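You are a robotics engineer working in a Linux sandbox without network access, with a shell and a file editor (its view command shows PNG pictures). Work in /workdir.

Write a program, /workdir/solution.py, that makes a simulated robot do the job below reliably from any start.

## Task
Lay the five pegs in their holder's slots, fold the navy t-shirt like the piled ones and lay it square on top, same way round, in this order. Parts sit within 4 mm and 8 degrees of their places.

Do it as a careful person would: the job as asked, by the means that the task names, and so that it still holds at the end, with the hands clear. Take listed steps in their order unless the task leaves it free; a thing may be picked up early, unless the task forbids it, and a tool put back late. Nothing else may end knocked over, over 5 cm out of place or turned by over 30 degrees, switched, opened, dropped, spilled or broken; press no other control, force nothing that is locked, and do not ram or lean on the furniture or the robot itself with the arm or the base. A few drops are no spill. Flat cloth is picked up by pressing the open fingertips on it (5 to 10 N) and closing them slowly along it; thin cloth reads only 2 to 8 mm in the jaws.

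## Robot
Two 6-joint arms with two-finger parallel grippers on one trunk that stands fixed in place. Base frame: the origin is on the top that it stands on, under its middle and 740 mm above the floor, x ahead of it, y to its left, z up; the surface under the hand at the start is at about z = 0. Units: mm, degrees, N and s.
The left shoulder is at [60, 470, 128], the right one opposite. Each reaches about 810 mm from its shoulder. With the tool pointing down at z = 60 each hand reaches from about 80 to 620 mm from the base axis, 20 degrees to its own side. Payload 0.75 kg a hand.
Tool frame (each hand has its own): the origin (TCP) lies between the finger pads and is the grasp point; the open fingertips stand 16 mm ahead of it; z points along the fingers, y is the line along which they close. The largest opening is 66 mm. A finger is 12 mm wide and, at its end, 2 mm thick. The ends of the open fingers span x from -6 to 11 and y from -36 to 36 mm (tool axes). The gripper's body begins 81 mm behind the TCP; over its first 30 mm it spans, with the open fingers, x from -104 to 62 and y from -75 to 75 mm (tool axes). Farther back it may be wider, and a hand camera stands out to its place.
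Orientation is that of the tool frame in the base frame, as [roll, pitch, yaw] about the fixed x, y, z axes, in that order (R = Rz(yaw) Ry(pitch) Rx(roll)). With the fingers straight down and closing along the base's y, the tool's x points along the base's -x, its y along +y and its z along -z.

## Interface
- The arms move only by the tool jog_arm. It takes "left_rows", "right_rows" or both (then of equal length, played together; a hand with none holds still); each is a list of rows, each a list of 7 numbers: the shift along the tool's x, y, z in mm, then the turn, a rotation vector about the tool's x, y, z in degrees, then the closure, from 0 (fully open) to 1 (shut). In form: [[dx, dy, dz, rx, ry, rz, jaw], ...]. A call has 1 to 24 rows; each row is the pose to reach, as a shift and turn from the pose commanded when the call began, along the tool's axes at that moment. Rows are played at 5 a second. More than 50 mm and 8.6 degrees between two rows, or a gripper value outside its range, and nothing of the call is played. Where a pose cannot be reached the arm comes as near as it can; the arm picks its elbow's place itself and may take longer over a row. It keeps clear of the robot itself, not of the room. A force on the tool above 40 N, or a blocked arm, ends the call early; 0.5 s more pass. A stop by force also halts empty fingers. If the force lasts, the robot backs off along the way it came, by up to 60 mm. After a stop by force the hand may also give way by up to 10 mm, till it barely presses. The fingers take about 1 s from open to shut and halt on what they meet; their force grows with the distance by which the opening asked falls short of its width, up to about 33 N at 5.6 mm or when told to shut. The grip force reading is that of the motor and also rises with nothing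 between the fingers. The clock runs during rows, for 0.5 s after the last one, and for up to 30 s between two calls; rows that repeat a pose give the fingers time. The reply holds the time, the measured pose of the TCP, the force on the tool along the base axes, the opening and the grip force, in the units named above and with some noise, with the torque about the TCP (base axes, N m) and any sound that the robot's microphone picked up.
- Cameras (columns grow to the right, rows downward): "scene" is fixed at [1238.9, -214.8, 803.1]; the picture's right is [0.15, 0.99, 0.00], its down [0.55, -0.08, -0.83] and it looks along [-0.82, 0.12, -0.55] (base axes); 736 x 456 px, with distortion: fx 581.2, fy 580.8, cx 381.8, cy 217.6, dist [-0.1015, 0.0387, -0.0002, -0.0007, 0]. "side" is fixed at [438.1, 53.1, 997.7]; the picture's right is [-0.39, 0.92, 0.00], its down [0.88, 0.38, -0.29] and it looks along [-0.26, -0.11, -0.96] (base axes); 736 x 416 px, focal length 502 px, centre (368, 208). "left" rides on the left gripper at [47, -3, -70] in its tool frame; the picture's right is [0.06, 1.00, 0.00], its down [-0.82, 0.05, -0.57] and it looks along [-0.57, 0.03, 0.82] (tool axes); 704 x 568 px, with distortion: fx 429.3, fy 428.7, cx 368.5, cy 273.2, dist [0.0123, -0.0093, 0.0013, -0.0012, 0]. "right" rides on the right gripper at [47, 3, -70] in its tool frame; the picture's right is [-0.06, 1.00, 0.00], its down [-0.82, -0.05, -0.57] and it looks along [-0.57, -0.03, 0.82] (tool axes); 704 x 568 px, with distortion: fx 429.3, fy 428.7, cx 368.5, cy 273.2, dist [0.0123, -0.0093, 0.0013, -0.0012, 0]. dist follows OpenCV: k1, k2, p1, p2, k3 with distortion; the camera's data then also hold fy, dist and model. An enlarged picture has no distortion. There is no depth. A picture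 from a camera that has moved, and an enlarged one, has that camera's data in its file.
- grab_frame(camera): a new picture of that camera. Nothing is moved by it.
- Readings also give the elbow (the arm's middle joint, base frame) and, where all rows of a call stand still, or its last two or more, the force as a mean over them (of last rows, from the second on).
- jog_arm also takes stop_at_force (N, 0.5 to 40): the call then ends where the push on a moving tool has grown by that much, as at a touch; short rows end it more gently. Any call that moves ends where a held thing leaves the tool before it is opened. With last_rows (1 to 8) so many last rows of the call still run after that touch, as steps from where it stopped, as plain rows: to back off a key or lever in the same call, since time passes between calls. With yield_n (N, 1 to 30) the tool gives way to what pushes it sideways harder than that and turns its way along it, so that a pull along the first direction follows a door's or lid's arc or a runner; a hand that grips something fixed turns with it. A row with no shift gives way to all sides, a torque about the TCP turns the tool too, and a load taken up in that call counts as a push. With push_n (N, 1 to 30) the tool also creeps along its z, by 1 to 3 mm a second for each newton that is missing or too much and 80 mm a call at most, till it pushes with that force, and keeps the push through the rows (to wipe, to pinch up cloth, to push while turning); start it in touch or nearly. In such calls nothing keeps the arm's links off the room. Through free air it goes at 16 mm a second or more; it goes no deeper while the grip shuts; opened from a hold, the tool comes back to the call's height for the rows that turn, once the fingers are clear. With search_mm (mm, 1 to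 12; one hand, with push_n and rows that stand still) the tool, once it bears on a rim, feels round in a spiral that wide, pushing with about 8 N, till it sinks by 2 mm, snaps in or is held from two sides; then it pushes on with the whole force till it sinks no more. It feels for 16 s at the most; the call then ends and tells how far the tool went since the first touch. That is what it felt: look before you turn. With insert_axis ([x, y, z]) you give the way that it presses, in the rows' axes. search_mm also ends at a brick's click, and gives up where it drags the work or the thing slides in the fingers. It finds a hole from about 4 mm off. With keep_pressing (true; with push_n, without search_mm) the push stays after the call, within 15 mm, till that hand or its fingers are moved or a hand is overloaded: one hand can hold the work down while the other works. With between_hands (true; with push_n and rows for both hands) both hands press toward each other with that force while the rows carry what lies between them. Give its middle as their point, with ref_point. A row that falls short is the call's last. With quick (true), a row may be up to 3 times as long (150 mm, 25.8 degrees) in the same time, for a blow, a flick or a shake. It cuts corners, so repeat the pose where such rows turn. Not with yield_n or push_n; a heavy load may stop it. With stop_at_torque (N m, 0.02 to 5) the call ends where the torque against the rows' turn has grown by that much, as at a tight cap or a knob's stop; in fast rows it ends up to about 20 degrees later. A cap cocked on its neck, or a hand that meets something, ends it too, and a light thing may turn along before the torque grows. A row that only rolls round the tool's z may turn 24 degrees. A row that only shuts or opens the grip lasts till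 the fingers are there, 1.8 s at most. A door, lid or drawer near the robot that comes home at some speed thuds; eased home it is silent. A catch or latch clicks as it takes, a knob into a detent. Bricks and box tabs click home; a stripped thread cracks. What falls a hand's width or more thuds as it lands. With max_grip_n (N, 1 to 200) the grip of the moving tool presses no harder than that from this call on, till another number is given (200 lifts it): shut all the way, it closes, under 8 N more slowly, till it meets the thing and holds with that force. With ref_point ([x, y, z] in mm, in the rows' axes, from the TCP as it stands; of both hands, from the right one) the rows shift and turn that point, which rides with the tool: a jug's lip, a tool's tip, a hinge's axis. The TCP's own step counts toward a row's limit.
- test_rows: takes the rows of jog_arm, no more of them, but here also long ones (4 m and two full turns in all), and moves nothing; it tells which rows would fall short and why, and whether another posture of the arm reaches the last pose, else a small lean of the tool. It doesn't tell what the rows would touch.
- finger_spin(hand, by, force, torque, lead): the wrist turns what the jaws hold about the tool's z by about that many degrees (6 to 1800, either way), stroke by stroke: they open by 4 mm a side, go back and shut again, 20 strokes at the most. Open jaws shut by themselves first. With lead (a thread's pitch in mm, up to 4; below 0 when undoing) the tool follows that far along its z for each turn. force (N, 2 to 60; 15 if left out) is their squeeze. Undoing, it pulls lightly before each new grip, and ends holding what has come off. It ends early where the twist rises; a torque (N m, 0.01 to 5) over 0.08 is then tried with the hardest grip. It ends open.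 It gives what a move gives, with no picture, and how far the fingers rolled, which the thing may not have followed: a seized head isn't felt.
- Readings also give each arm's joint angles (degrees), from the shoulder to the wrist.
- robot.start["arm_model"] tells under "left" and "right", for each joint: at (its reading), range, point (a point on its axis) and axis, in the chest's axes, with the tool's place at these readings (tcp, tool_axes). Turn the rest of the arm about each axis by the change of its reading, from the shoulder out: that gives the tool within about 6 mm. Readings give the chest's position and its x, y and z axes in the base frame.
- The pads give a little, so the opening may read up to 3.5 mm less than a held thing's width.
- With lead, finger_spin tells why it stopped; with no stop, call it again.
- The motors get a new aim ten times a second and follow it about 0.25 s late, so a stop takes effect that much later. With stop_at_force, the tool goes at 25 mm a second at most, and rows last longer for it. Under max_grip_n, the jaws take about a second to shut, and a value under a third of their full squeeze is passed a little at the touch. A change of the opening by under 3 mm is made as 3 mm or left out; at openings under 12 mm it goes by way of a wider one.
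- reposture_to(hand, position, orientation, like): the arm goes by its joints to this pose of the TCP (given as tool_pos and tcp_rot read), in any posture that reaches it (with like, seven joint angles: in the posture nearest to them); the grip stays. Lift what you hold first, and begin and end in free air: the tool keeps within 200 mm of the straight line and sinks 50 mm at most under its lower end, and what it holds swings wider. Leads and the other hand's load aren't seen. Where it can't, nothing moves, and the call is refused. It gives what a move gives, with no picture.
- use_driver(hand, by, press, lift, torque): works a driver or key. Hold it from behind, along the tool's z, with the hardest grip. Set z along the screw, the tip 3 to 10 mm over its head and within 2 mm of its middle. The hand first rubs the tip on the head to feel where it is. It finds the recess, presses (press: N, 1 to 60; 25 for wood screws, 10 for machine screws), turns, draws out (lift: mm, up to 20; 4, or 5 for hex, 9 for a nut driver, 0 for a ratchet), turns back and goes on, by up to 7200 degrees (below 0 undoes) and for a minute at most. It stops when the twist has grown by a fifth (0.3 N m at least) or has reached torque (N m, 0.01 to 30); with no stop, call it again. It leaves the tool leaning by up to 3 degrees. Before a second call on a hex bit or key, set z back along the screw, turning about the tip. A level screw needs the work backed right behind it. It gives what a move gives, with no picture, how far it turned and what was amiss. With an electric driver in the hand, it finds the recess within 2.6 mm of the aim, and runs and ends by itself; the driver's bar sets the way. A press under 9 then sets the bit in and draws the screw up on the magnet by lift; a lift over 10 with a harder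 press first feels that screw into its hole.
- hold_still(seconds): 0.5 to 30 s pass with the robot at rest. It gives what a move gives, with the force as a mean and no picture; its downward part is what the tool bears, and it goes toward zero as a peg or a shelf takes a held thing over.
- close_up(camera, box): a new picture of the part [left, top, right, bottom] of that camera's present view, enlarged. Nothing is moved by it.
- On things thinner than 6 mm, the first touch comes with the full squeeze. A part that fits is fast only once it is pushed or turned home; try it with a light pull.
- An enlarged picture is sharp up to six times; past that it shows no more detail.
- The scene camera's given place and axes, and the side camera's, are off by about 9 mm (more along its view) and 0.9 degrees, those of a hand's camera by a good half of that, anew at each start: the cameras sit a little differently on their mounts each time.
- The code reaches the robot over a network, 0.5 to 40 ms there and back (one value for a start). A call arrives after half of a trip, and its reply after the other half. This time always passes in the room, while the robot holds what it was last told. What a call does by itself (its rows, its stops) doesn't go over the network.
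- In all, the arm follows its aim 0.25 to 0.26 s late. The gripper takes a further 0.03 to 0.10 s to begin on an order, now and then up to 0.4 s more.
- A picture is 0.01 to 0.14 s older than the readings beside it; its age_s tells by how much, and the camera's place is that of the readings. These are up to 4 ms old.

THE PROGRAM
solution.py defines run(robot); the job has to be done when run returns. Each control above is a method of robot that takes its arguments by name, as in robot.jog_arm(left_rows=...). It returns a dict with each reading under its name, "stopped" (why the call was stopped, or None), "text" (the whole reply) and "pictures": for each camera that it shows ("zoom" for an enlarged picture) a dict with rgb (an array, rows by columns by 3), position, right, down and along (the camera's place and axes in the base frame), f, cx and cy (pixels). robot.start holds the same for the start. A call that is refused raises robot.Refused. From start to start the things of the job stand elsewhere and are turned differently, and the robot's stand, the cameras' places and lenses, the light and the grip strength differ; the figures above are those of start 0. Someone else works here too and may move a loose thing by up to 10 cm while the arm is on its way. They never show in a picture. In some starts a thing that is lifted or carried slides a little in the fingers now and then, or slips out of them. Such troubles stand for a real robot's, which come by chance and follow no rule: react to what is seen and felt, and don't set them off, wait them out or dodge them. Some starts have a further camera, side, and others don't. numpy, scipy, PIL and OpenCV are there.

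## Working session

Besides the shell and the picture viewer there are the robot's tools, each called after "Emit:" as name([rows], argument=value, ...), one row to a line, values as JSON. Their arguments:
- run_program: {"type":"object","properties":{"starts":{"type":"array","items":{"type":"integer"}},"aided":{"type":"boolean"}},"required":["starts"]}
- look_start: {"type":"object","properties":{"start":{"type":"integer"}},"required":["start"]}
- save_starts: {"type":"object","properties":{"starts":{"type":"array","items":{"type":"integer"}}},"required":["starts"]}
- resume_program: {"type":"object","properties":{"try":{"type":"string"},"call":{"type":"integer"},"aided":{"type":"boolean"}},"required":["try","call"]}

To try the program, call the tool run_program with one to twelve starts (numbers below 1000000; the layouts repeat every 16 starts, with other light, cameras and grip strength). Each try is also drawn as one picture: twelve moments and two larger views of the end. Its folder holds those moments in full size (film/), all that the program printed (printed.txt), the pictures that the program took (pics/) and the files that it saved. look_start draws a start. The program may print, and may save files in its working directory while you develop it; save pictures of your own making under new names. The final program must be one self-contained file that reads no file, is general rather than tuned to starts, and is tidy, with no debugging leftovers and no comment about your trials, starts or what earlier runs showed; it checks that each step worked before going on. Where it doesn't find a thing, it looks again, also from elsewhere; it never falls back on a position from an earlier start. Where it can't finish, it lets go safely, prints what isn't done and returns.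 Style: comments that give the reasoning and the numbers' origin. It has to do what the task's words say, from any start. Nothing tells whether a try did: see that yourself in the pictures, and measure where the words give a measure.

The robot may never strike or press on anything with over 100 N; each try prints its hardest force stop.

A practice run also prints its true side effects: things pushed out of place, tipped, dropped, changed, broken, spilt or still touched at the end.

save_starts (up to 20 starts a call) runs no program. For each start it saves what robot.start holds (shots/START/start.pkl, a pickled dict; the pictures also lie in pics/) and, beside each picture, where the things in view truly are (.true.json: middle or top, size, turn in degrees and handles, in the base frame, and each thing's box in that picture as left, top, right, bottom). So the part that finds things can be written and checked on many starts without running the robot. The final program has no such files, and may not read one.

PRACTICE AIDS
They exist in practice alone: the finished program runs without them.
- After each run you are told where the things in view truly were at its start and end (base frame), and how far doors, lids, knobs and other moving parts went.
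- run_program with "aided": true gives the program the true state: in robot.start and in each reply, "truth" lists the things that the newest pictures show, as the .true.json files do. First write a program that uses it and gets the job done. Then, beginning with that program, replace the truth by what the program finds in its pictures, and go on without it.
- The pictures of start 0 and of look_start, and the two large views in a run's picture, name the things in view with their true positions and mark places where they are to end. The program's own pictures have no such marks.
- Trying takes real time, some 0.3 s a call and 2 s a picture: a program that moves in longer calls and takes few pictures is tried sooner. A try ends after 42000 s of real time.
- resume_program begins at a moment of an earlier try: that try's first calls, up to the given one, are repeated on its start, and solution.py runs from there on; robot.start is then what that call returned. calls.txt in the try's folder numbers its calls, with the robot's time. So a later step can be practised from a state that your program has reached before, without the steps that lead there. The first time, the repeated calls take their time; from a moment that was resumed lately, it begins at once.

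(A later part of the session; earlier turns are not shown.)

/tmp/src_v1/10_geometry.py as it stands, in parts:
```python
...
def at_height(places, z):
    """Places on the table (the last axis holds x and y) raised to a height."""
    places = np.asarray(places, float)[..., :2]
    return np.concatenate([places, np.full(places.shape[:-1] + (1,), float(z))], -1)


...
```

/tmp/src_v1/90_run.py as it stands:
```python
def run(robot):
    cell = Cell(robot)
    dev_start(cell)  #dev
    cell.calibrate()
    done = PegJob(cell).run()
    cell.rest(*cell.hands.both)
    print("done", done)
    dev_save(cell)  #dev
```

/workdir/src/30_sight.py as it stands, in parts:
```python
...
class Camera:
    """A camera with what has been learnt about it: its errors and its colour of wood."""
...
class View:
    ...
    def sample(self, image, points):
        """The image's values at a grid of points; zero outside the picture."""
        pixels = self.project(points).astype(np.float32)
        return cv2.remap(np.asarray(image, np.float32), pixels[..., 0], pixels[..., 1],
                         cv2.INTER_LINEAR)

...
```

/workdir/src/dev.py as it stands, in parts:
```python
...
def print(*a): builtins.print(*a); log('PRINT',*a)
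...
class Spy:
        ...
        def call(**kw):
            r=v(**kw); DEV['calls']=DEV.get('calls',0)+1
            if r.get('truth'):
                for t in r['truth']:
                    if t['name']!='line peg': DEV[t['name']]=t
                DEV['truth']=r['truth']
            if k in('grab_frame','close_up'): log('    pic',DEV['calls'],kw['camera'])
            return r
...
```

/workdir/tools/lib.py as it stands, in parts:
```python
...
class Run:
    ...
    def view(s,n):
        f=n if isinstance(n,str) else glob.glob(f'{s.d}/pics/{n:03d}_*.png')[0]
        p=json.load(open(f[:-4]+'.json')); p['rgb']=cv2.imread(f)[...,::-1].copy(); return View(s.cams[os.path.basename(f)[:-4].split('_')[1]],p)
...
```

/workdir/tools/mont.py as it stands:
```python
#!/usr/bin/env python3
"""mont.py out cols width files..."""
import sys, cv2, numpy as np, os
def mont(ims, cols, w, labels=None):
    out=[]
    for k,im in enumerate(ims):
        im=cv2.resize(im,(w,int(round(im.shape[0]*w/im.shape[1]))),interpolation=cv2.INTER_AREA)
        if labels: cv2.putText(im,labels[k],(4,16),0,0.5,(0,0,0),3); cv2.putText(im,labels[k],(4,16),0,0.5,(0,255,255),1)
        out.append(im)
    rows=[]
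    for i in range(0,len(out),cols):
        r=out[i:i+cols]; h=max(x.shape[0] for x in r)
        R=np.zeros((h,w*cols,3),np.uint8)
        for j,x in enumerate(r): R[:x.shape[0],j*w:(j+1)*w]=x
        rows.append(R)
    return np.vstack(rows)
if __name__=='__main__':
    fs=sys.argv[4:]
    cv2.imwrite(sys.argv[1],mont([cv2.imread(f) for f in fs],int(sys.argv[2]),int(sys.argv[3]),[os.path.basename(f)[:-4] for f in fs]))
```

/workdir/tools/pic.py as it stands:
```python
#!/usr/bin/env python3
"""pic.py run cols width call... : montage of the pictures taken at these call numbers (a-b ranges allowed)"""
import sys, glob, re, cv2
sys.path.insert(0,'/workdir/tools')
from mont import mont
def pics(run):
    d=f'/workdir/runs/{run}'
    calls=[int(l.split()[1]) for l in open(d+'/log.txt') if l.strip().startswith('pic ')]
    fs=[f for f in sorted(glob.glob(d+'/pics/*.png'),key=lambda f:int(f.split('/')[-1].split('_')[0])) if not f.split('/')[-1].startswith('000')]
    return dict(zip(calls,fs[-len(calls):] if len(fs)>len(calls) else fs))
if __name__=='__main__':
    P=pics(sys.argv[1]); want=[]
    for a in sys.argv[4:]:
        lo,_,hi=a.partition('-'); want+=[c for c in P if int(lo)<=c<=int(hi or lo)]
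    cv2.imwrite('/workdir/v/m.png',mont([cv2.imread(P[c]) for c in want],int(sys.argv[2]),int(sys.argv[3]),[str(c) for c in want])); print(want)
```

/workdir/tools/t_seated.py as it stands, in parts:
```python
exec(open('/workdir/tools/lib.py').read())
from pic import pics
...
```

```bash
cd /workdir && python3 tools/pic.py 014_start0 2 760 179-197 && cp v/m.png v/a.png && python3 tools/pic.py 014_start0 2 760 203-208 && cat src/30_sight.py src/40_calibration.py
```

```text
[179, 186, 188, 189, 194, 196, 197]
[203, 204, 207, 208]
# ------------------------------------------------------------------ pictures

def picture_pose(picture):
    pose = frame(picture["position"])
    axes = np.column_stack([picture["right"], picture["down"], picture["along"]])
    pose[:3, :3] = Rotation.from_matrix(axes).as_matrix()
    return pose


def blurred(image, sigma):
    return cv2.GaussianBlur(np.asarray(image, np.float32), (0, 0), sigma)


def disc(radius):
    return cv2.getStructuringElement(cv2.MORPH_ELLIPSE, (2 * radius + 1,) * 2)


def grown(mask, radius):
    return cv2.dilate(mask.astype(np.uint8), disc(radius)) > 0


class Camera:
    """A camera with what has been learnt about it: its errors and its colour of wood."""

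    def __init__(self, name, arm=None):
        self.name, self.arm = name, arm
        # A hand camera's errors are its arm's; the fixed one is off by 9 mm and 0.9 degrees.
        self.errors = arm.errors if arm else np.zeros(6)
        self.error_sizes = Arm.ERROR_SIZES if arm else np.array([8, 8, 14, 0.8, 0.8, 0.8])
        self.wood_samples = []
        self.fingers = None  # the pixels that the open fingers hide

    def learn_wood(self, view):
        """The table is the only large thing with clearly less blue than red."""
        wood = (view.blueness < -0.45) & (view.smooth[..., 1] > 60)
        if wood.mean() > 0.1:
            self.wood_samples.append([np.median(view.redness[wood]),
                                      np.median(view.blueness[wood])])

    @property
    def wood(self):
        return np.median(self.wood_samples or [[0.28, -0.75]], axis=0)


class View:
    """One picture: its geometry, and its pixels sorted by colour.

    Exposure and colour cast differ between cameras, so colours are told apart by the
    logarithms of channel ratios, counted from those of the wood in the same camera.
    """

    def __init__(self, camera, picture):
        self.camera = camera
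        self.rgb = picture["rgb"]
        self.matrix = np.array([[picture["f"], 0, picture["cx"]],
                                [0, picture.get("fy", picture["f"]), picture["cy"]], [0, 0, 1]])
        self.distortion = np.array(picture.get("dist", np.zeros(5)), float)
        self.given = picture_pose(picture)
        if camera.arm:
            self.joints = camera.arm.joints_for(self.given @ inverse(camera.arm.mount))
            self.torques = weight_torques(self.joints)
        self.place()

    def pose_with(self, errors):
        arm = self.camera.arm
        if not arm:
            return nudged(self.given, errors)
        return nudged(arm.true_pose(self.joints, self.torques, errors) @ arm.mount, errors[15:])

    def place(self):
        """Apply the camera's errors as now known."""
        self.pose = self.pose_with(self.camera.errors)

    @property
    def tool(self):
        """The pose of the tool that carried the camera."""
        return self.camera.arm.true_pose(self.joints, self.torques, self.camera.errors)

    def project(self, points, pose=None):
        """Pixels of points; what lies behind or far beside the camera lands far outside."""
        pose = self.pose if pose is None else pose
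        local = (np.asarray(points, float) - pose[:3, 3]) @ pose[:3, :3]
        depth = np.maximum(local[..., 2], 1e-3)
        x, y = np.clip(local[..., 0] / depth, -1.5, 1.5), np.clip(local[..., 1] / depth, -1.5, 1.5)
        k1, k2, p1, p2 = self.distortion[:4]
        square = x * x + y * y
        gain = 1 + k1 * square + k2 * square ** 2
        bent = np.stack([x * gain + 2 * p1 * x * y + p2 * (square + 2 * x * x),
                         y * gain + p1 * (square + 2 * y * y) + 2 * p2 * x * y], -1)
        return bent * np.diag(self.matrix)[:2] + self.matrix[:2, 2]

    def locate(self, pixels, z):
        """Where the pixels' rays meet the level z."""
        pixels = np.asarray(pixels, float).reshape(-1, 1, 2)
        rays = at_height(cv2.undistortPoints(pixels, self.matrix, self.distortion)[:, 0], 1)
        rays = rays @ self.pose[:3, :3].T
        eye = self.pose[:3, 3]
        return eye + rays * ((z - eye[2]) / np.minimum(rays[:, 2], -1e-3))[:, None]

    def pixels_per_mm(self, point):
        return self.matrix[0, 0] / max(20.0, (point - self.pose[:3, 3]) @ self.pose[:3, 2])

    def sample(self, image, points):
        """The image's values at a grid of points; zero outside the picture."""
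        pixels = self.project(points).astype(np.float32)
        return cv2.remap(np.asarray(image, np.float32), pixels[..., 0], pixels[..., 1],
                         cv2.INTER_LINEAR)

    @cached_property
    def smooth(self):
        return blurred(self.rgb, 0.7) + 4  # the 4 keeps grain in the dark from making colour

    @cached_property
    def redness(self):
        return np.log(self.smooth[..., 0] / self.smooth[..., 1])

    @cached_property
    def blueness(self):
        return np.log(self.smooth[..., 2] / self.smooth[..., 0])

    @cached_property
    def lit(self):
        """Not the black arms, the navy cloth or deep shadow."""
        red = self.smooth[..., 0]
        return red > 0.26 * np.percentile(red[::4, ::4], 90)

    @cached_property
    def orange(self):
        """From 0 for wood to 1 for a peg, which is about 0.45 redder."""
        return np.clip((self.redness - self.camera.wood[0] - 0.1) / 0.25, 0, 1) * self.lit

    @cached_property
    def pale_orange(self):
        """The same for a peg off the wood, whose faces pale where they mirror the holder."""
        return np.clip((self.redness - self.camera.wood[0] - 0.04) / 0.15, 0, 1) * self.lit

    @cached_property
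    def grey(self):
        """The holder and the top of the pile, which are about 0.55 bluer than wood."""
        return (self.blueness > self.camera.wood[1] + 0.3) & self.lit & ~self.navy

    @cached_property
    def navy(self):
        return blurred(self.blueness, 0.8) > self.camera.wood[1] + 0.85


# ------------------------------------------------- finding pegs and the holder

# Both as measured in the hand camera. The holder's x runs along its slots.
HOLDER_SIZE = np.array([92.0, 176.0])
RIM = 15.0
SLOT_SIZE = np.array([80.0, 26.0])
SLOT_OFFSETS = 34.0 * np.arange(-2, 3)
SLOT_FLOOR = 6.0
# A peg lies on its side, nose along +x. Its silhouette is made of the jaws and the two
# prongs, each convex and 13 mm high; its core holds the grey spring, gaps and pale faces.
PEG_LENGTH, PEG_HEIGHT = 76.2, 16.0
PEG_BOTTOM, PEG_TOP = 1.6, 14.4
PEG_PARTS = ([(-3.5, 7.45), (20, 8.5), (38.1, 5), (38.1, -5), (20, -8.5), (-3.5, -7.45)],
             [(-38.1, 11.4), (-3.5, 7.45), (-3.5, 2.85), (-38.1, 7.8)],
             [(-38.1, -11.4), (-3.5, -7.45), (-3.5, -2.85), (-38.1, -7.8)])
PEG_CORE = ([(-35, 8.3), (-3.5, 5), (-3.5, -5), (-35, -8.3)],
            [(-3.5, 5), (20, 5.8), (35, 2.6), (35, -2.6), (20, -5.8), (-3.5, -5)])
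# Where things may be: x and y from, x and y to.
WORK_AREA = np.array([[20.0, -640.0], [640.0, 820.0]])


def in_work_area(place):
    return bool(np.all((WORK_AREA[0] < place[:2]) & (place[:2] < WORK_AREA[1])))


class PegPatch:
    """The part of a picture round a peg, at 1 px per mm, to match a peg's silhouette with."""

    FINE = 4  # silhouettes are drawn this much finer and then averaged down

    def __init__(self, view, centre, reach=75, lowest=PEG_BOTTOM, pale=False):
        """What is below lowest on the peg may be hidden, and counts neither way."""
        self.view, self.lowest = view, lowest
        self.scale = 1 / view.pixels_per_mm(centre)
        self.size = 2 * reach
        self.shift = reach - self.scale * view.project(centre)
        warp = np.column_stack([np.eye(2) * self.scale, self.shift])
        self.orange, self.known = (
            cv2.warpAffine(blurred(image, max(0.3, 0.4 / self.scale)), warp, (self.size,) * 2)
            for image in (view.pale_orange if pale else view.orange, view.lit))

    def draw(self, pose, parts=PEG_PARTS, lowest=None):
        canvas = np.zeros((self.size * self.FINE,) * 2, np.uint8)
        for part in parts:
            solid = np.vstack([at_height(part, lowest or self.lowest), at_height(part, PEG_TOP)])
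            pixels = self.view.project(carry(pose, solid)) * self.scale + self.shift
            fine = np.round(16 * ((pixels + 0.5) * self.FINE - 0.5)).astype(np.int32)
            cv2.fillConvexPoly(canvas, cv2.convexHull(fine), 255, shift=4)
        return cv2.resize(canvas, (self.size,) * 2, interpolation=cv2.INTER_AREA) / np.float32(255)

    def search(self, centre):
        """The level pose that covers most orange and least else, in steps of 15 degrees."""
        evidence = blurred(2 * self.orange - self.known, 1.5)
        best, margin = (-np.inf, None), self.size // 2 - 50
        for yaw in range(0, 360, 15):
            pose = flat(centre, yaw, centre[2] - PEG_HEIGHT / 2)
            template = self.draw(pose)[margin:-margin, margin:-margin]
            _, score, _, corner = cv2.minMaxLoc(cv2.matchTemplate(evidence, template, cv2.TM_CCORR))
            if score > best[0]:
                pixel = self.view.project(centre) + (np.array(corner) - margin) / self.scale
                best = (score, flat(self.view.locate(pixel, centre[2])[0], yaw, pose[2, 3]))
        return best[1]

    def weight(self, pose, sigma):
        """Which pixels count: not those of other pegs, and in the end only the outline."""
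        whole, drawn = self.draw(pose, lowest=PEG_BOTTOM), self.draw(pose)
        weight = grown(drawn > 0.5, int(2 * sigma + 1)) * (1 - whole + drawn)
        return weight * (1 - self.draw(pose, PEG_CORE, PEG_BOTTOM) * (sigma < 2.5))

    def judge(self, pose):
        """The share of the silhouette that is orange, and of a band round it that is not."""
        drawn, whole = self.draw(pose), self.draw(pose, lowest=PEG_BOTTOM) > 0.5
        band = (grown(whole, 5) & ~grown(whole, 2)) * self.known
        return (float((drawn * self.orange).sum() / max(drawn.sum(), 1)),
                1 - float((band * self.orange).sum() / max(band.sum(), 1)))


def fit_peg(patches, pose, sizes):
    """Gauss-Newton on the silhouettes; sizes tell how far each number may be off."""
    sizes = np.array(sizes, float)
    free, change = np.flatnonzero(sizes), np.zeros(6)
    for sigma in (3, 3, 2, 1.3, 1, 0.8, 0.8):
        weights = [patch.weight(nudged(pose, change), sigma) for patch in patches]

        def misfit(trial):
            return np.concatenate([
                blurred(weight * (patch.draw(nudged(pose, trial)) * patch.known - patch.orange),
                        sigma).ravel() for patch, weight in zip(patches, weights)])
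        slopes = np.column_stack([misfit(change + delta) - misfit(change - delta)
                                  for delta in 0.5 * np.eye(6)[free]])
        prior = 3 / sizes[free] ** 2
        change[free] -= np.linalg.solve(slopes.T @ slopes + np.diag(prior),
                                        slopes.T @ misfit(change) + prior * change[free])
    return nudged(pose, change)


def find_pegs(view, least=0.6):
    """Pegs lying on the table, as (pose, share of it that is seen)."""
    solid = grown(view.orange > 0.6, 1).astype(np.uint8)
    count, labels, stats, middles = cv2.connectedComponentsWithStats(solid)
    pegs = []
    for label in range(1, count):
        centre = view.locate(middles[label], PEG_HEIGHT / 2)[0]
        # A peg covers 900 to 1900 mm2, by the view; two may touch.
        area = stats[label, cv2.CC_STAT_AREA] / view.pixels_per_mm(centre) ** 2
        if not (in_work_area(centre) and 300 < area < 5000):
            continue
        patch = PegPatch(view, centre, reach=100 if area > 2000 else 75)
        for _ in range(2):
            pose = fit_peg([patch], patch.search(centre), (15, 15, 0, 0, 0, 15))
            seen, clear = patch.judge(pose)
            if seen < least or clear < 0.7:
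                break
            if all(norm(pose[:2, 3] - other[:2, 3]) > 12 for other, _ in pegs):
                pegs.append((pose, seen))
            if area < 2000:
                break
            rest = ~grown(patch.draw(pose) > 0.5, 1)
            patch.orange, patch.known = patch.orange * rest, patch.known * rest
    return pegs


def rim_edges():
    """Points along the edges of the holder's top, and the way from the rim across each."""
    points, normals = [], []
    outlines = [(0, HOLDER_SIZE, 1)] + [(offset, SLOT_SIZE, -1) for offset in SLOT_OFFSETS]
    for (offset, size, outward), axis, side in itertools.product(outlines, (0, 1), (-1, 1)):
        across, along = side * np.eye(3)[axis], np.eye(3)[1 - axis]
        half = size[1 - axis] / 2 - 4
        for place in np.linspace(-half, half, int(half / 2.5) + 1):
            points.append(across * size[axis] / 2 + along * place + (0, offset, RIM))
            normals.append(across * outward)
    return np.array(points), np.array(normals)


def fit_holder(view, pose, sizes, ranges=(4, 3, 2, 1.5, 1)):
    """Fit the rims' edges, searched for within ranges (mm) of where they should be.

    Returns the pose and the edge points that bear it out, or None.
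    """
    points, normals = rim_edges()
    sizes, change = np.array(sizes, float) + 1e-4, np.zeros(6)
    # The rims are the bluest thing about; an edge against a peg is no rim's.
    blue = np.log(view.smooth[..., 2])
    blocked = grown(view.pale_orange > 0.7, 2).astype(np.float32)
    for reach in ranges:
        now = nudged(pose, change)
        reach = max(reach, 2 / view.pixels_per_mm(now[:3, 3]))
        offsets = np.linspace(-reach, reach, 25)
        lines = carry(now, points[:, None] + offsets[:, None] * normals[:, None])
        pixels = view.project(lines)
        drop = -np.gradient(map_coordinates(blue, pixels.T[::-1], order=1).T, axis=1)
        drop = cv2.blur(drop, (3, 1))
        edge, every = drop.argmax(1), np.arange(len(points))
        found = pixels[every, edge]
        usable = ((edge > 0) & (edge < 24) & (np.maximum(drop, 0).sum(1) > 0.08)
                  & (map_coordinates(blocked, found.T[::-1], order=1, cval=1) < 0.5)
                  & (view.sample(view.grey, lines[:, :1])[:, 0] > 0.5))
        if usable.sum() < 25:
            return None
        along = view.project(carry(now, points + np.cross(normals, (0, 0, 1)))) - pixels[:, 12]
        across = along[usable, ::-1] * (1, -1) / np.linalg.norm(along[usable], axis=1)[:, None]
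        noise = max(0.4, 0.2 * view.pixels_per_mm(now[:3, 3]))

        def misfit(trial):
            shown = view.project(carry(nudged(pose, trial), points[usable]))
            return ((shown - found[usable]) * across).sum(1) / noise
        change = sizes * least_squares(lambda scaled: np.r_[misfit(scaled * sizes), 3 * scaled],
                                       change / sizes, loss="soft_l1", f_scale=1.5).x
    good = np.abs(misfit(change)) < 2
    if good.mean() < 0.6 or (np.abs(normals[usable][good]).sum(0)[:2] < 4).any():
        return None
    return nudged(pose, change), points[usable][good]


def search_holder(view, area=WORK_AREA):
    """The holder's rough pose: bright rims in a grey oblong, in the picture seen from above."""
    cell = 2.0
    grid = np.stack(np.meshgrid(*(np.arange(low, high, cell) for low, high in area.T)), -1)
    grid = at_height(grid, RIM)
    known = view.sample(view.lit & (view.orange < 0.5), grid)
    blue = view.sample(np.log(view.smooth[..., 2]), grid)
    ridges = np.clip(blue - blurred(blue * known, 2.5) / (blurred(known, 2.5) + 1e-3), -0.15, 0.15)
    grey = view.sample(view.grey, grid)
    layers = np.dstack([ridges * grey / 0.15, 2 * grey - known]).astype(np.float32)
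    half = 56
    local = cell * np.stack(np.meshgrid(*[np.arange(-half, half + 1)] * 2), -1)
    best = (0, None)
    for yaw in range(0, 180, 4):
        x, y = np.abs(local @ toward(yaw)), np.abs(local @ toward(yaw + 90))
        beyond = np.maximum(x - HOLDER_SIZE[0] / 2, y - HOLDER_SIZE[1] / 2)
        slot = (x < SLOT_SIZE[0] / 2) & (np.abs(wrap(y, 34)) < SLOT_SIZE[1] / 2)
        rims = (beyond < 0) & ~slot
        template = np.dstack([4 * (rims - blurred(rims, 2.5)) * (beyond < 0),
                              1.0 * (beyond < 0) - 2 * ((beyond > 0) & (beyond < 14))])
        scores = cv2.matchTemplate(layers, template.astype(np.float32), cv2.TM_CCORR)
        _, score, _, (column, row) = cv2.minMaxLoc(scores)
        if score > best[0]:
            best = (score, flat(grid[row + half, column + half], yaw))
    return best[1]


def find_holder(view, near=None, sizes=(8, 8, 3, 0.7, 0.7, 5)):
    """The holder's pose and its edge points that were seen, or None."""
    area = WORK_AREA if near is None else near[:2, 3] + np.array([[-240], [240]])
    rough = search_holder(view, area)
    return None if rough is None else fit_holder(view, rough, sizes)


# --------------------------------------------------------------- calibration

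# The way from a hand's camera through between its fingertips, in the tool frame.
SIGHT_LINE = np.array([-0.45, 0, 0.89])
POLE_CLEARANCE = 150.0  # the trunk is a pole on the base axis; a hand is 104 mm to its side


def vantage(arm, target, distance, turn=0.0, lean=0.0):
    """A step that shows the target between the open fingers, this far beyond them.

    turn counts from the arm's bearing, and lean away from its shoulder.
    """
    bearing = arm.bearing(target)
    for extra in sorted(range(-30, 60, 3), key=abs):
        leaned = (lean + extra) * toward(bearing)
        sight = tool_pose((0, 0, 0), bearing + turn, leaned)[:3, :3] @ SIGHT_LINE
        tip = at_height(target, 0) - distance * sight
        if (tip[2] > 130 and tip[0] > 90 and norm(tip[:2]) > POLE_CLEARANCE + 30
                and norm(tip[:2] - arm.shoulder[:2]) > 190
                and arm.reaches(tool_pose(tip, bearing + turn, leaned))):
            return step(tip, bearing + turn, leaned, FULL_OPENING)
    return None


def fingertip_corners(dark):
    """Pixels of the two corners of each fingertip, from the mask of the open fingers."""
    rows, columns = np.nonzero(dark)
    pixels, corners = np.column_stack([columns, rows]), []
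    for inward, half in ((1, columns < dark.shape[1] / 2), (-1, columns >= dark.shape[1] / 2)):
        finger = pixels[half & (rows < dark.shape[0] / 2)]
        for way in ((0.8 * inward, -0.6), (inward, 0.12)):
            reach = finger @ way
            corners.append(finger[reach > reach.max() - 0.7].mean(0) + 0.7 * np.array(way))
    return np.array(corners)


class Eyes:
    """The three cameras that every start has, and the errors of their readings.

    The readings put a hand's camera up to 6 degrees wrong. Pegs and holder lie still on
    the table, so seeing them from several postures tells those errors, by least squares.
    """

    def __init__(self, robot, hands):
        self.robot = robot
        self.cameras = {arm.name: Camera(arm.name, arm) for arm in hands.both}
        self.cameras["scene"] = Camera("scene")
        for name, camera in self.cameras.items():
            camera.learn_wood(View(camera, robot.start["pictures"][name]))
        self.views = []
        self.landmarks = []  # (kind, [x, y, yaw])
        self.sightings = []  # (view, landmark's number, its points, their pixels, noise in px)
        self.fingertips = {}  # camera: (view, points in the tool frame, their pixels)

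    def look(self, name):
        picture = self.robot.grab_frame(camera=name)["pictures"][name]
        return View(self.cameras[name], picture)

    def study(self, view):
        """Add what a view shows to the evidence, and improve the errors by it."""
        view.camera.learn_wood(view)
        self.views.append(view)
        self._record(view)
        self._solve()

    def conclude(self):
        """Find the fingertips, then measure all views anew with the errors taken out."""
        for camera in self.cameras.values():
            views = [view for view in self.views if view.camera is camera]
            if camera.arm and len(views) > 2:
                self._find_fingers(camera, views)
        self._solve()
        self.sightings = []
        for view in self.views:
            self._record(view)
        self._solve()

    def holder(self):
        poses = [flat(place, place[2]) for kind, place in self.landmarks if kind == "holder"]
        return poses[-1] if poses else None

    def pegs(self):
        return [place[:2] for kind, place in self.landmarks if kind == "peg"]

    def _find_fingers(self, camera, views):
        # The fingers are what stays dark, and in place, in every picture.
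        shades = [view.smooth[..., 0] / np.percentile(view.smooth[::4, ::4, 0], 90)
                  for view in views]
        dark = np.sort(shades, axis=0)[-2] < 0.55
        _, labels = cv2.connectedComponents(dark.astype(np.uint8))
        middle = dark.shape[0] // 2
        dark &= np.isin(labels, labels[middle - 40:middle + 80, [0, -1]])
        camera.fingers = grown(dark, 4)
        points = [(TIP[0] + along, side * FULL_OPENING / 2, TIP[2])
                  for side in (-1, 1) for along in (4.9, -4.9)]
        try:
            pixels = fingertip_corners(dark)
        except ValueError:
            return
        if np.abs(views[0].project(carry(views[0].tool, points)) - pixels).max() < 80:
            self.fingertips[camera] = (views[0], np.array(points), pixels)

    def _record(self, view):
        seen = []
        for pose, share in find_pegs(view, least=0.72):
            seen.append(("peg", pose, np.array([(-25.0, 0, 8), (25, 0, 8)]), 1.0))
        found = find_holder(view, sizes=(8, 8, 15, 3, 3, 5))
        if found and len(found[1]) > 110:
            pose, edges = found
            corners = edges[[np.argmax(edges @ (x, y, 0)) for x in (-1, 1) for y in (-1, 1)]]
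            seen.append(("holder", pose, corners, 0.3))
        for (kind, pose, points, blur), number in zip(seen, self._identify(seen)):
            pixels = view.project(carry(pose, points))
            if number is None:
                number = len(self.landmarks)
                self.landmarks.append((kind, np.array([*pose[:2, 3], yaw_of(pose)])))
            elif abs(wrap(yaw_of(pose) - self.landmarks[number][1][2])) > 90:
                points = points * (-1, -1, 1)  # the holder looks the same from both sides
            noise = 0.3 + blur * view.pixels_per_mm(pose[:3, 3])
            self.sightings.append((view, number, points, pixels, noise))

    def _identify(self, seen):
        """Each thing's landmark, under the one shift of the view that pairs up most."""
        pairs = [(index, number, place[:2] - pose[:2, 3])
                 for index, (kind, pose, _, _) in enumerate(seen)
                 for number, (sort, place) in enumerate(self.landmarks)
                 if kind == sort and norm(place[:2] - pose[:2, 3]) < 80
                 and abs(wrap(place[2] - yaw_of(pose), 360 if kind == "peg" else 180)) < 14]
        best, numbers = 0, {}
        for _, _, shift in pairs:
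            agreed = {index: number for index, number, gap in pairs if norm(gap - shift) < 28}
            if len(agreed) - norm(shift) / 90 > best:
                best, numbers = len(agreed) - norm(shift) / 90, agreed
        return [numbers.get(index) for index in range(len(seen))]

    def _solve(self):
        cameras = list(self.cameras.values())
        sizes = np.concatenate([camera.error_sizes for camera in cameras])
        cuts = np.cumsum([len(camera.errors) for camera in cameras])

        def misfit(unknowns):
            scaled, places = unknowns[:cuts[-1]], unknowns[cuts[-1]:].reshape(-1, 3)
            errors = dict(zip(cameras, np.split(scaled * sizes, cuts[:-1])))
            poses = {view: view.pose_with(errors[view.camera]) for view in self.views}
            things = [flat(place, place[2]) for place in places]
            terms = [(view.project(carry(things[number], points), poses[view]) - pixels) / noise
                     for view, number, points, pixels, noise in self.sightings]
            for camera, (view, points, pixels) in self.fingertips.items():
                mount = nudged(camera.arm.mount, errors[camera][15:])
                terms.append((view.project(points, mount) - pixels) / 1.5)
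            terms = np.concatenate([np.zeros((0, 2))] + terms)
            # Far misses count for little: the thing may have been moved in between.
            misses = np.linalg.norm(terms, axis=1, keepdims=True) + 1e-9
            return np.r_[(terms * 3 * np.sqrt(np.log1p((misses / 3) ** 2)) / misses).ravel(), scaled]

        guess = np.concatenate([camera.errors / camera.error_sizes for camera in cameras]
                               + [place for _, place in self.landmarks])
        result = least_squares(misfit, guess, max_nfev=25, ftol=1e-3)
        log("solve", len(self.sightings), len(self.landmarks), round(result.cost, 1), result.nfev)  #dev
        errors = np.split(result.x[:cuts[-1]] * sizes, cuts[:-1])
        for camera, solved in zip(cameras, errors):
            camera.errors[:] = solved
        for (_, place), solved in zip(self.landmarks, result.x[cuts[-1]:].reshape(-1, 3)):
            place[:] = solved
        for view in self.views:
            view.place()


class Cell:
    """The robot with its hands and eyes."""

    # Views for the calibration, as distance, turn and lean: the wrist's errors only part
    # from the camera's when it rolls, and the shoulder's from the elbow's when the reach varies.
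    STUDY_VIEWS = ((330, 0, 0), (270, 80, 0), (200, 0, -25), (270, -80, 0), (220, -140, 20),
                   (380, 0, 25), (200, 30, 10))

    def __init__(self, robot):
        self.robot = robot
        self.hands = Hands(robot)
        self.eyes = Eyes(robot, self.hands)
        self.left, self.right = self.hands.both

    def rest_step(self, arm):
        """Ahead of the arm's own shoulder and high: clear of the other arm and of the view."""
        return step((270, arm.side * 500, 300), 0, (0, 0), FULL_OPENING)

    def rest(self, *arms):
        """Raise these hands and take them aside."""
        paths = {}
        for arm in arms:
            if norm(arm.aim["tip"] - self.rest_step(arm)["tip"]) > 1:
                paths[arm] = [self.rise_step(arm), self.rest_step(arm)]
        if paths:
            self.hands.move(paths, stride=46)

    def rise_step(self, arm, height=130):
        tip = arm.aim["tip"]
        return step(at_height(tip, max(tip[2], height)))

    def view_from(self, arm, pose_step):
        # The step is held for two rows more, since a picture is older than its readings.
        self.hands.go(arm, self.rise_step(arm), pose_step, step(rows=2), stride=46)
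        return self.eyes.look(arm.name)

    def look_at(self, place, distance):
        """A view of a place on the table by the hand on whose side it is."""
        arm = self.left if place[1] > 0 else self.right
        self.rest(self.hands.other(arm))
        return self.view_from(arm, vantage(arm, place, distance) or self.rest_step(arm))

    def let_go(self):
        """Lower what a hand still holds, open the fingers and rise."""
        for arm in self.hands.both:
            if arm.aim["opening"] < 5 and arm.width > 0.8:
                self.hands.go(arm, step(at_height(arm.aim["tip"], 25)), stop_at_force=15)
            if arm.aim["opening"] < 30:
                self.hands.go(arm, step(opening=30))
            self.hands.go(arm, self.rise_step(arm))

    def calibrate(self):
        for arm in self.hands.both:
            self.hands.anchor(arm)
        self.rest(*self.hands.both)
        self.eyes.study(self.eyes.look("scene"))
        for arm in self.hands.both:
            for number, (distance, turn, lean) in enumerate(self.STUDY_VIEWS):
                target = self._study_target(arm, number)
                pose_step = vantage(arm, target, distance, turn * arm.side, lean)
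                if pose_step:
                    self.eyes.study(self.view_from(arm, pose_step))
            self.rest(arm)
        self.eyes.conclude()
        log_calibration(self)  #dev

    def _study_target(self, arm, number):
        """The holder or the nearest pegs by turns; failing both, the table ahead."""
        holder, pegs = self.eyes.holder(), self.eyes.pegs()
        if holder is not None and number % 3 != 1 and norm(holder[:2, 3] - arm.shoulder[:2]) < 680:
            return holder[:2, 3]
        pegs.sort(key=lambda place: norm(place - arm.shoulder[:2]))
        return np.mean(pegs[:3], axis=0) if pegs else np.array([350, 150.0 * arm.side])
```

View /workdir/v/a.png

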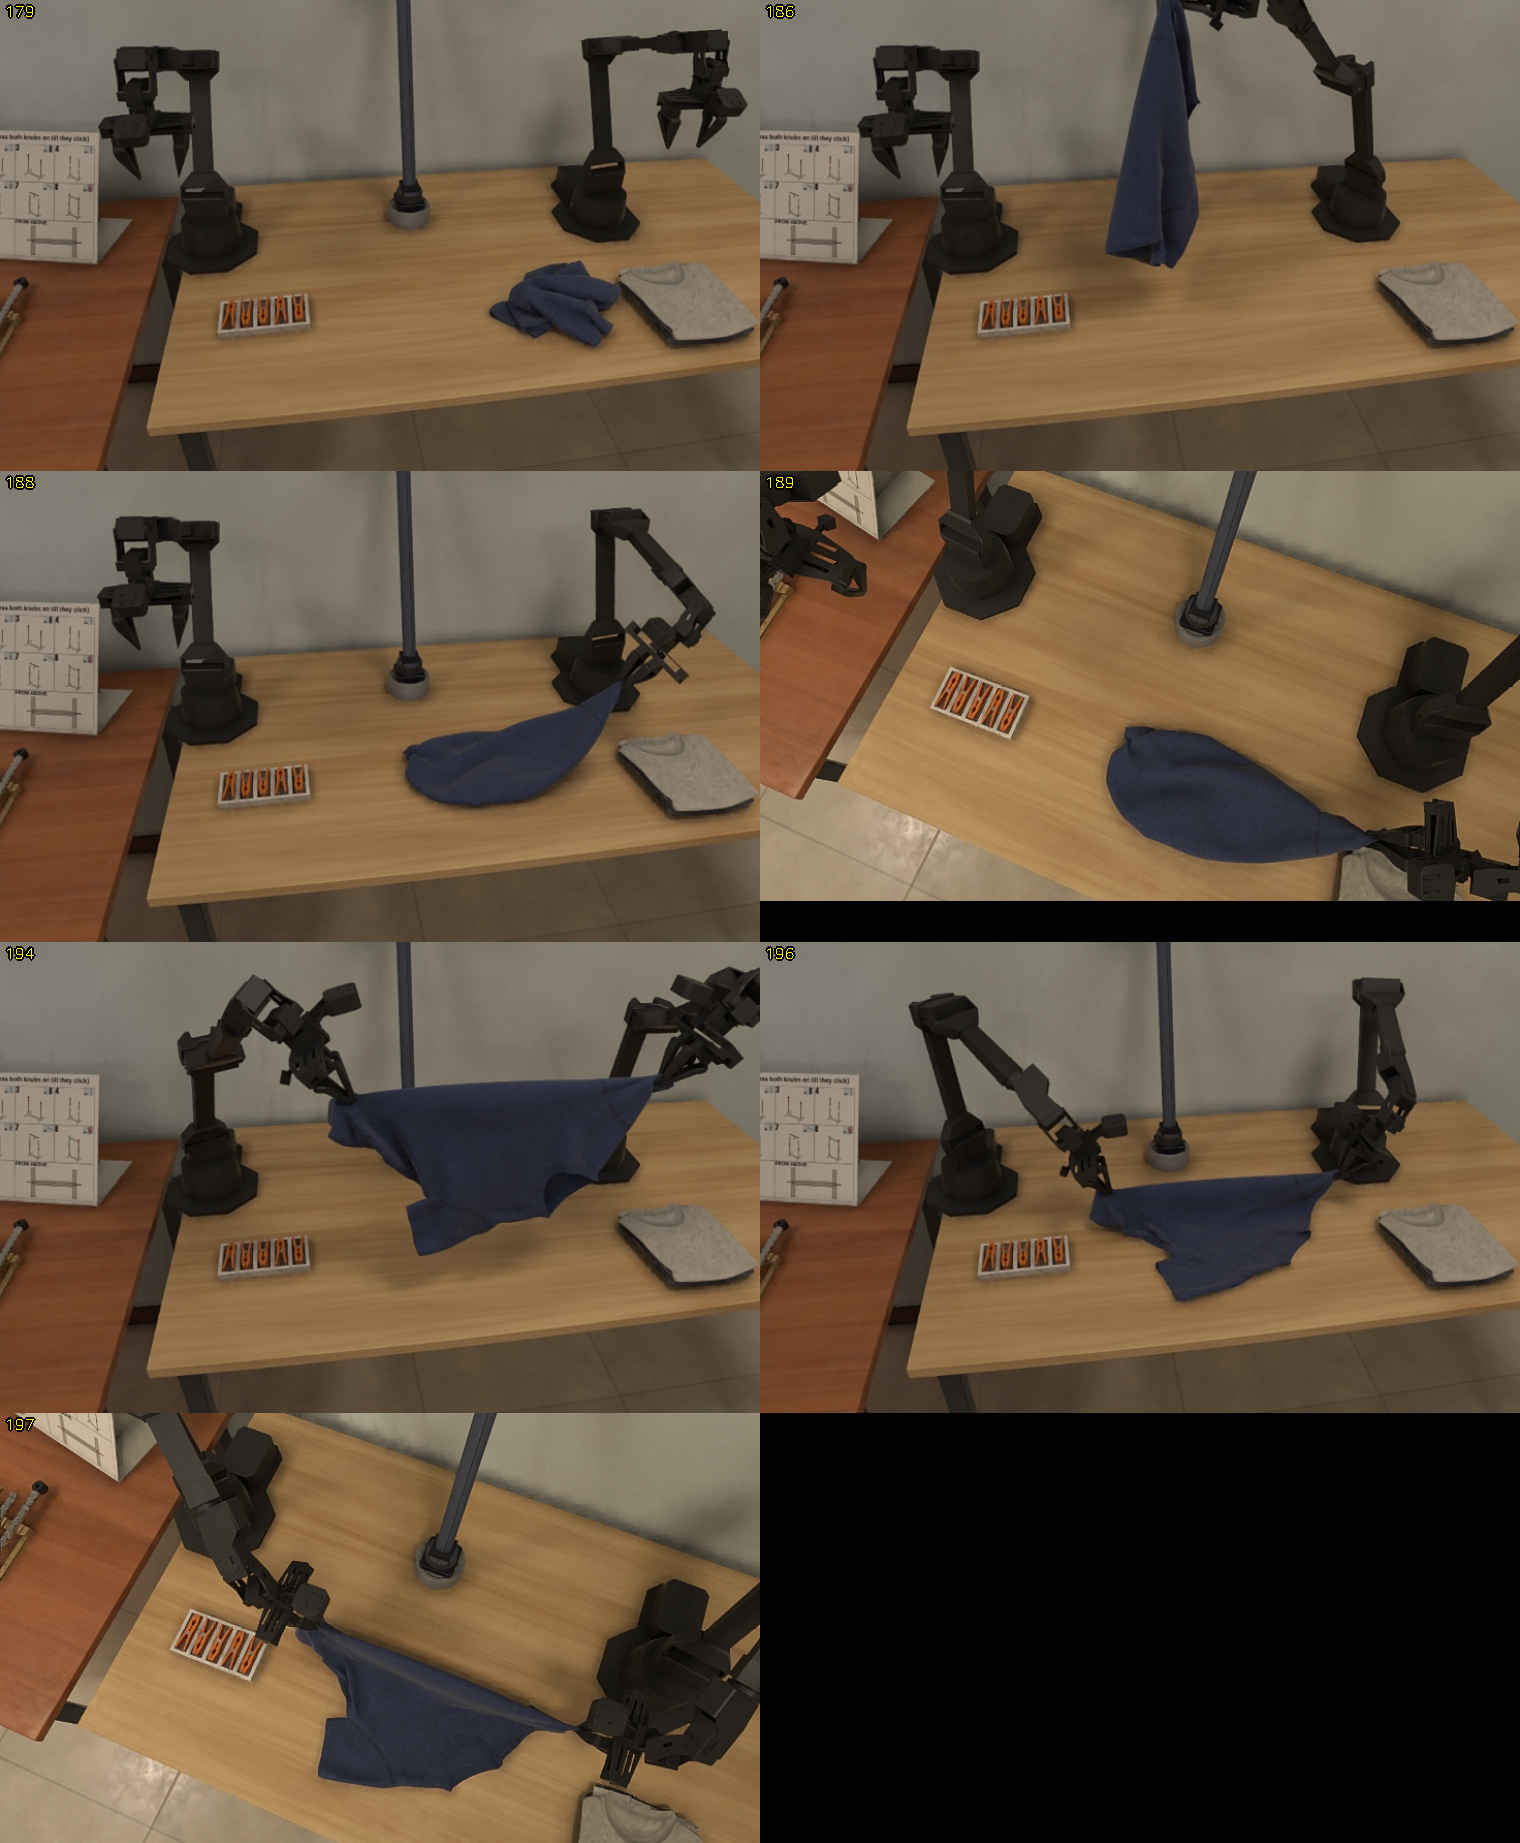

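View /workdir/v/m.png

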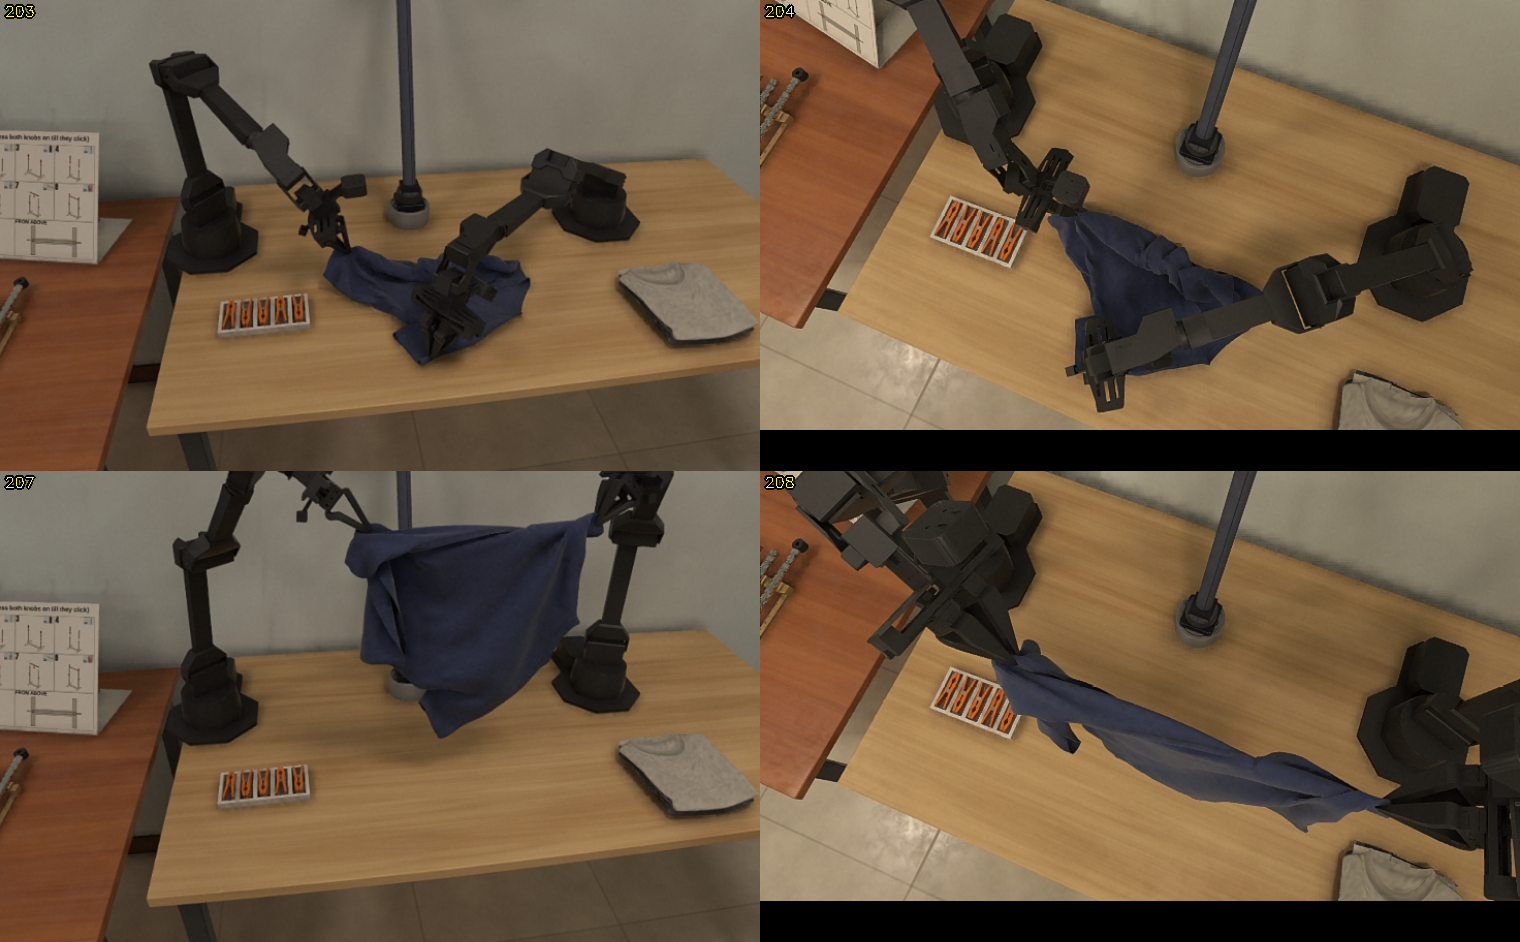

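```bash
cd /workdir && nproc && free -g | head -2 && cat src/dev.py src/90_run.py && cat > tools/top.py <<'EOF'
#!/usr/bin/env python3
"""top.py run state cols call... : top-down maps (x down, y right, 100 mm grid) of pictures by call number -> v/m.png; env Z, BOX=x0,x1,y0,y1, RES"""
exec(open('/workdir/tools/lib.py').read())
from pic import pics
def topdown(v,z=3,box=(0,660,-350,750),res=0.8,gain=1.5):
    xs=np.arange(box[0],box[1],1/res); ys=np.arange(box[2],box[3],1/res)
    g=np.stack(np.meshgrid(xs,ys,indexing='ij'),-1)
    im=v.sample(v.rgb[...,::-1],at_height(g,z)); im=(255*(im.clip(0,255)/255)**(1/gain)).astype('u1')
    o=im.copy()
    for x in range(int(np.ceil(box[0]/100))*100,box[1],100):
        r=int((x-box[0])*res); cv2.line(o,(0,r),(o.shape[1],r),(255,255,255),1); cv2.putText(im,str(x),(2,r-2),0,0.4,(0,255,255),1); cv2.putText(o,str(x),(2,r-2),0,0.4,(0,255,255),1)
    for y in range(int(np.ceil(box[2]/100))*100,box[3],100):
        c=int((y-box[2])*res); cv2.line(o,(c,0),(c,o.shape[0]),(255,255,255),1); cv2.putText(im,str(y),(c+2,o.shape[0]-4),0,0.4,(0,255,255),1); cv2.putText(o,str(y),(c+2,o.shape[0]-4),0,0.4,(0,255,255),1)
    return cv2.addWeighted(im,.75,o,.25,0)
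def anyview(r,f):
    n=os.path.basename(f)[:-4].split('_')[1]
    if n=='zoom': r.cams['zoom']=r.cams['scene']
    if n not in r.cams: r.cams[n]=Camera(n)
    return r.view(f)
if __name__=='__main__':
    r=Run(sys.argv[1],sys.argv[2]); P=pics(sys.argv[1]); want=[]
    for a in sys.argv[4:]:
        lo,_,hi=a.partition('-'); want+=[c for c in P if int(lo)<=c<=int(hi or lo)]
    box=[int(x) for x in os.environ.get('BOX','0,660,-350,750').split(',')]
    ims=[topdown(anyview(r,P[c]),float(os.environ.get('Z',3)),box,float(os.environ.get('RES',.7))) for c in want]
    cv2.imwrite('/workdir/v/m.png',mont(ims,int(sys.argv[3]),ims[0].shape[1],[str(c) for c in want])); print(want)
EOF
BOX=100,600,-300,450 RES=1 python3 tools/top.py 014_start0 s2 2 196 197
```

```text
2
               total        used        free      shared  buff/cache   available
Mem:               3           0           3           0           0           3
# ---- development only
import time, pickle, builtins
np.set_printoptions(precision=1, suppress=True, linewidth=220)
LOG=open('log.txt','w',buffering=1); T0=time.time(); DEV={}
def log(*a): LOG.write(' '.join(map(str,a))+'\n')
def print(*a): builtins.print(*a); log('PRINT',*a)
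def log_move(arm,reply,n):
    extra=[l for l in reply['text'].split('\n') if not l.startswith(('clock','left_','right_','chest','left joints','right joints'))]
    log(f"    t={reply['clock']} w={time.time()-T0:.0f} #{DEV.get('calls')} n={n} {arm.name[0]} tip={arm.tip} miss={arm.miss()} F={arm.force} w={arm.width}",*(['!!',reply['stopped'],extra] if reply['stopped'] or extra else []))
class Spy:
    def __init__(s,robot): s._r=robot
    def __getattr__(s,k):
        v=getattr(s._r,k)
        if k in('start','Refused'): return v
        def call(**kw):
            r=v(**kw); DEV['calls']=DEV.get('calls',0)+1
            if r.get('truth'):
                for t in r['truth']:
                    if t['name']!='line peg': DEV[t['name']]=t
                DEV['truth']=r['truth']
            if k in('grab_frame','close_up'): log('    pic',DEV['calls'],kw['camera'])
            return r
        return call
def dev_start(cell):
    cell.robot=cell.hands.robot=cell.eyes.robot=Spy(cell.robot); DEV['truth0']=DEV['truth']=cell.robot.start.get('truth') or []
    for t in DEV['truth']: DEV[t['name']]=t
def truth_near(pose):
    T=[t for t in DEV['truth'] if t['name']=='line peg']
    if T:
        t=min(T,key=lambda t:norm(pose[:2,3]-t['centre'][:2])); return 'err',pose[:2,3]-t['centre'][:2],round(wrap(yaw_of(pose)-t['yaw']),1)
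def log_calibration(cell):
    for c in cell.eyes.cameras.values(): log('CAL',c.name,c.errors,c.wood.round(2).tolist(),c in cell.eyes.fingertips)
    for k,(kind,p) in enumerate(cell.eyes.landmarks):
        T=[t for t in DEV['truth0'] if t['name']==('line peg' if kind=='peg' else 'peg holder')]
        t=min(T,key=lambda t:norm(p[:2]-t['centre'][:2])) if T else None
        log('CAL',kind,p,[sum(s[1]==k and s[0].camera is c for s in cell.eyes.sightings) for c in cell.eyes.cameras.values()],'err',t and p[:2]-t['centre'][:2])
def dev_save(cell,name='state',**more):
    pickle.dump(dict(arms={a.name:dict(errors=a.errors,trim=a.trim,friction=a.friction,command=a.command,aim=a.aim,mount=a.mount) for a in cell.hands.both},
        cams={n:dict(errors=c.errors,wood_samples=c.wood_samples,fingers=c.fingers) for n,c in cell.eyes.cameras.items()},more=more,calls=DEV.get('calls')),open(name+'.pkl','wb'))
    log('friction',(10*cell.right.friction),10*cell.right.trim); log('SAVED',name,'after call',DEV.get('calls'))

def truth_slots():
    H=DEV.get('peg holder')
    if not H: return ''
    h=flat(H['centre'],H['yaw'])
    return 'TRUE '+' '.join('%d,%d,z%d,t%d'%(*carry(inverse(h),t['centre']),t['tilt']) for t in DEV['truth'] if t['name']=='line peg' and np.all(np.abs(carry(inverse(h),t['centre'])[:2])<(55,95)))
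def dev_load(cell,path):
    st=pickle.load(open(path,'rb'))
    for a in cell.hands.both:
        d=st['arms'][a.name]; a.errors[:]=d['errors']; a.trim=d['trim']; a.friction=d.get('friction',a.friction); a.command=d['command']; a.aim=d['aim']; a.mount=d['mount']
    for n,c in cell.eyes.cameras.items():
        d=st['cams'][n]; c.errors[:]=d['errors']; c.wood_samples=d['wood_samples']; c.fingers=d['fingers']
    DEV['calls']=st['calls']
    return st['more']
def run(robot):
    cell = Cell(robot)
    dev_start(cell)  #dev
    cell.calibrate()
    pegs = PegJob(cell)
    done = pegs.run()
    cell.rest(*cell.hands.both)
    print("done", done)
    dev_save(cell, holder=pegs.holder)  #dev
[196, 197]
```

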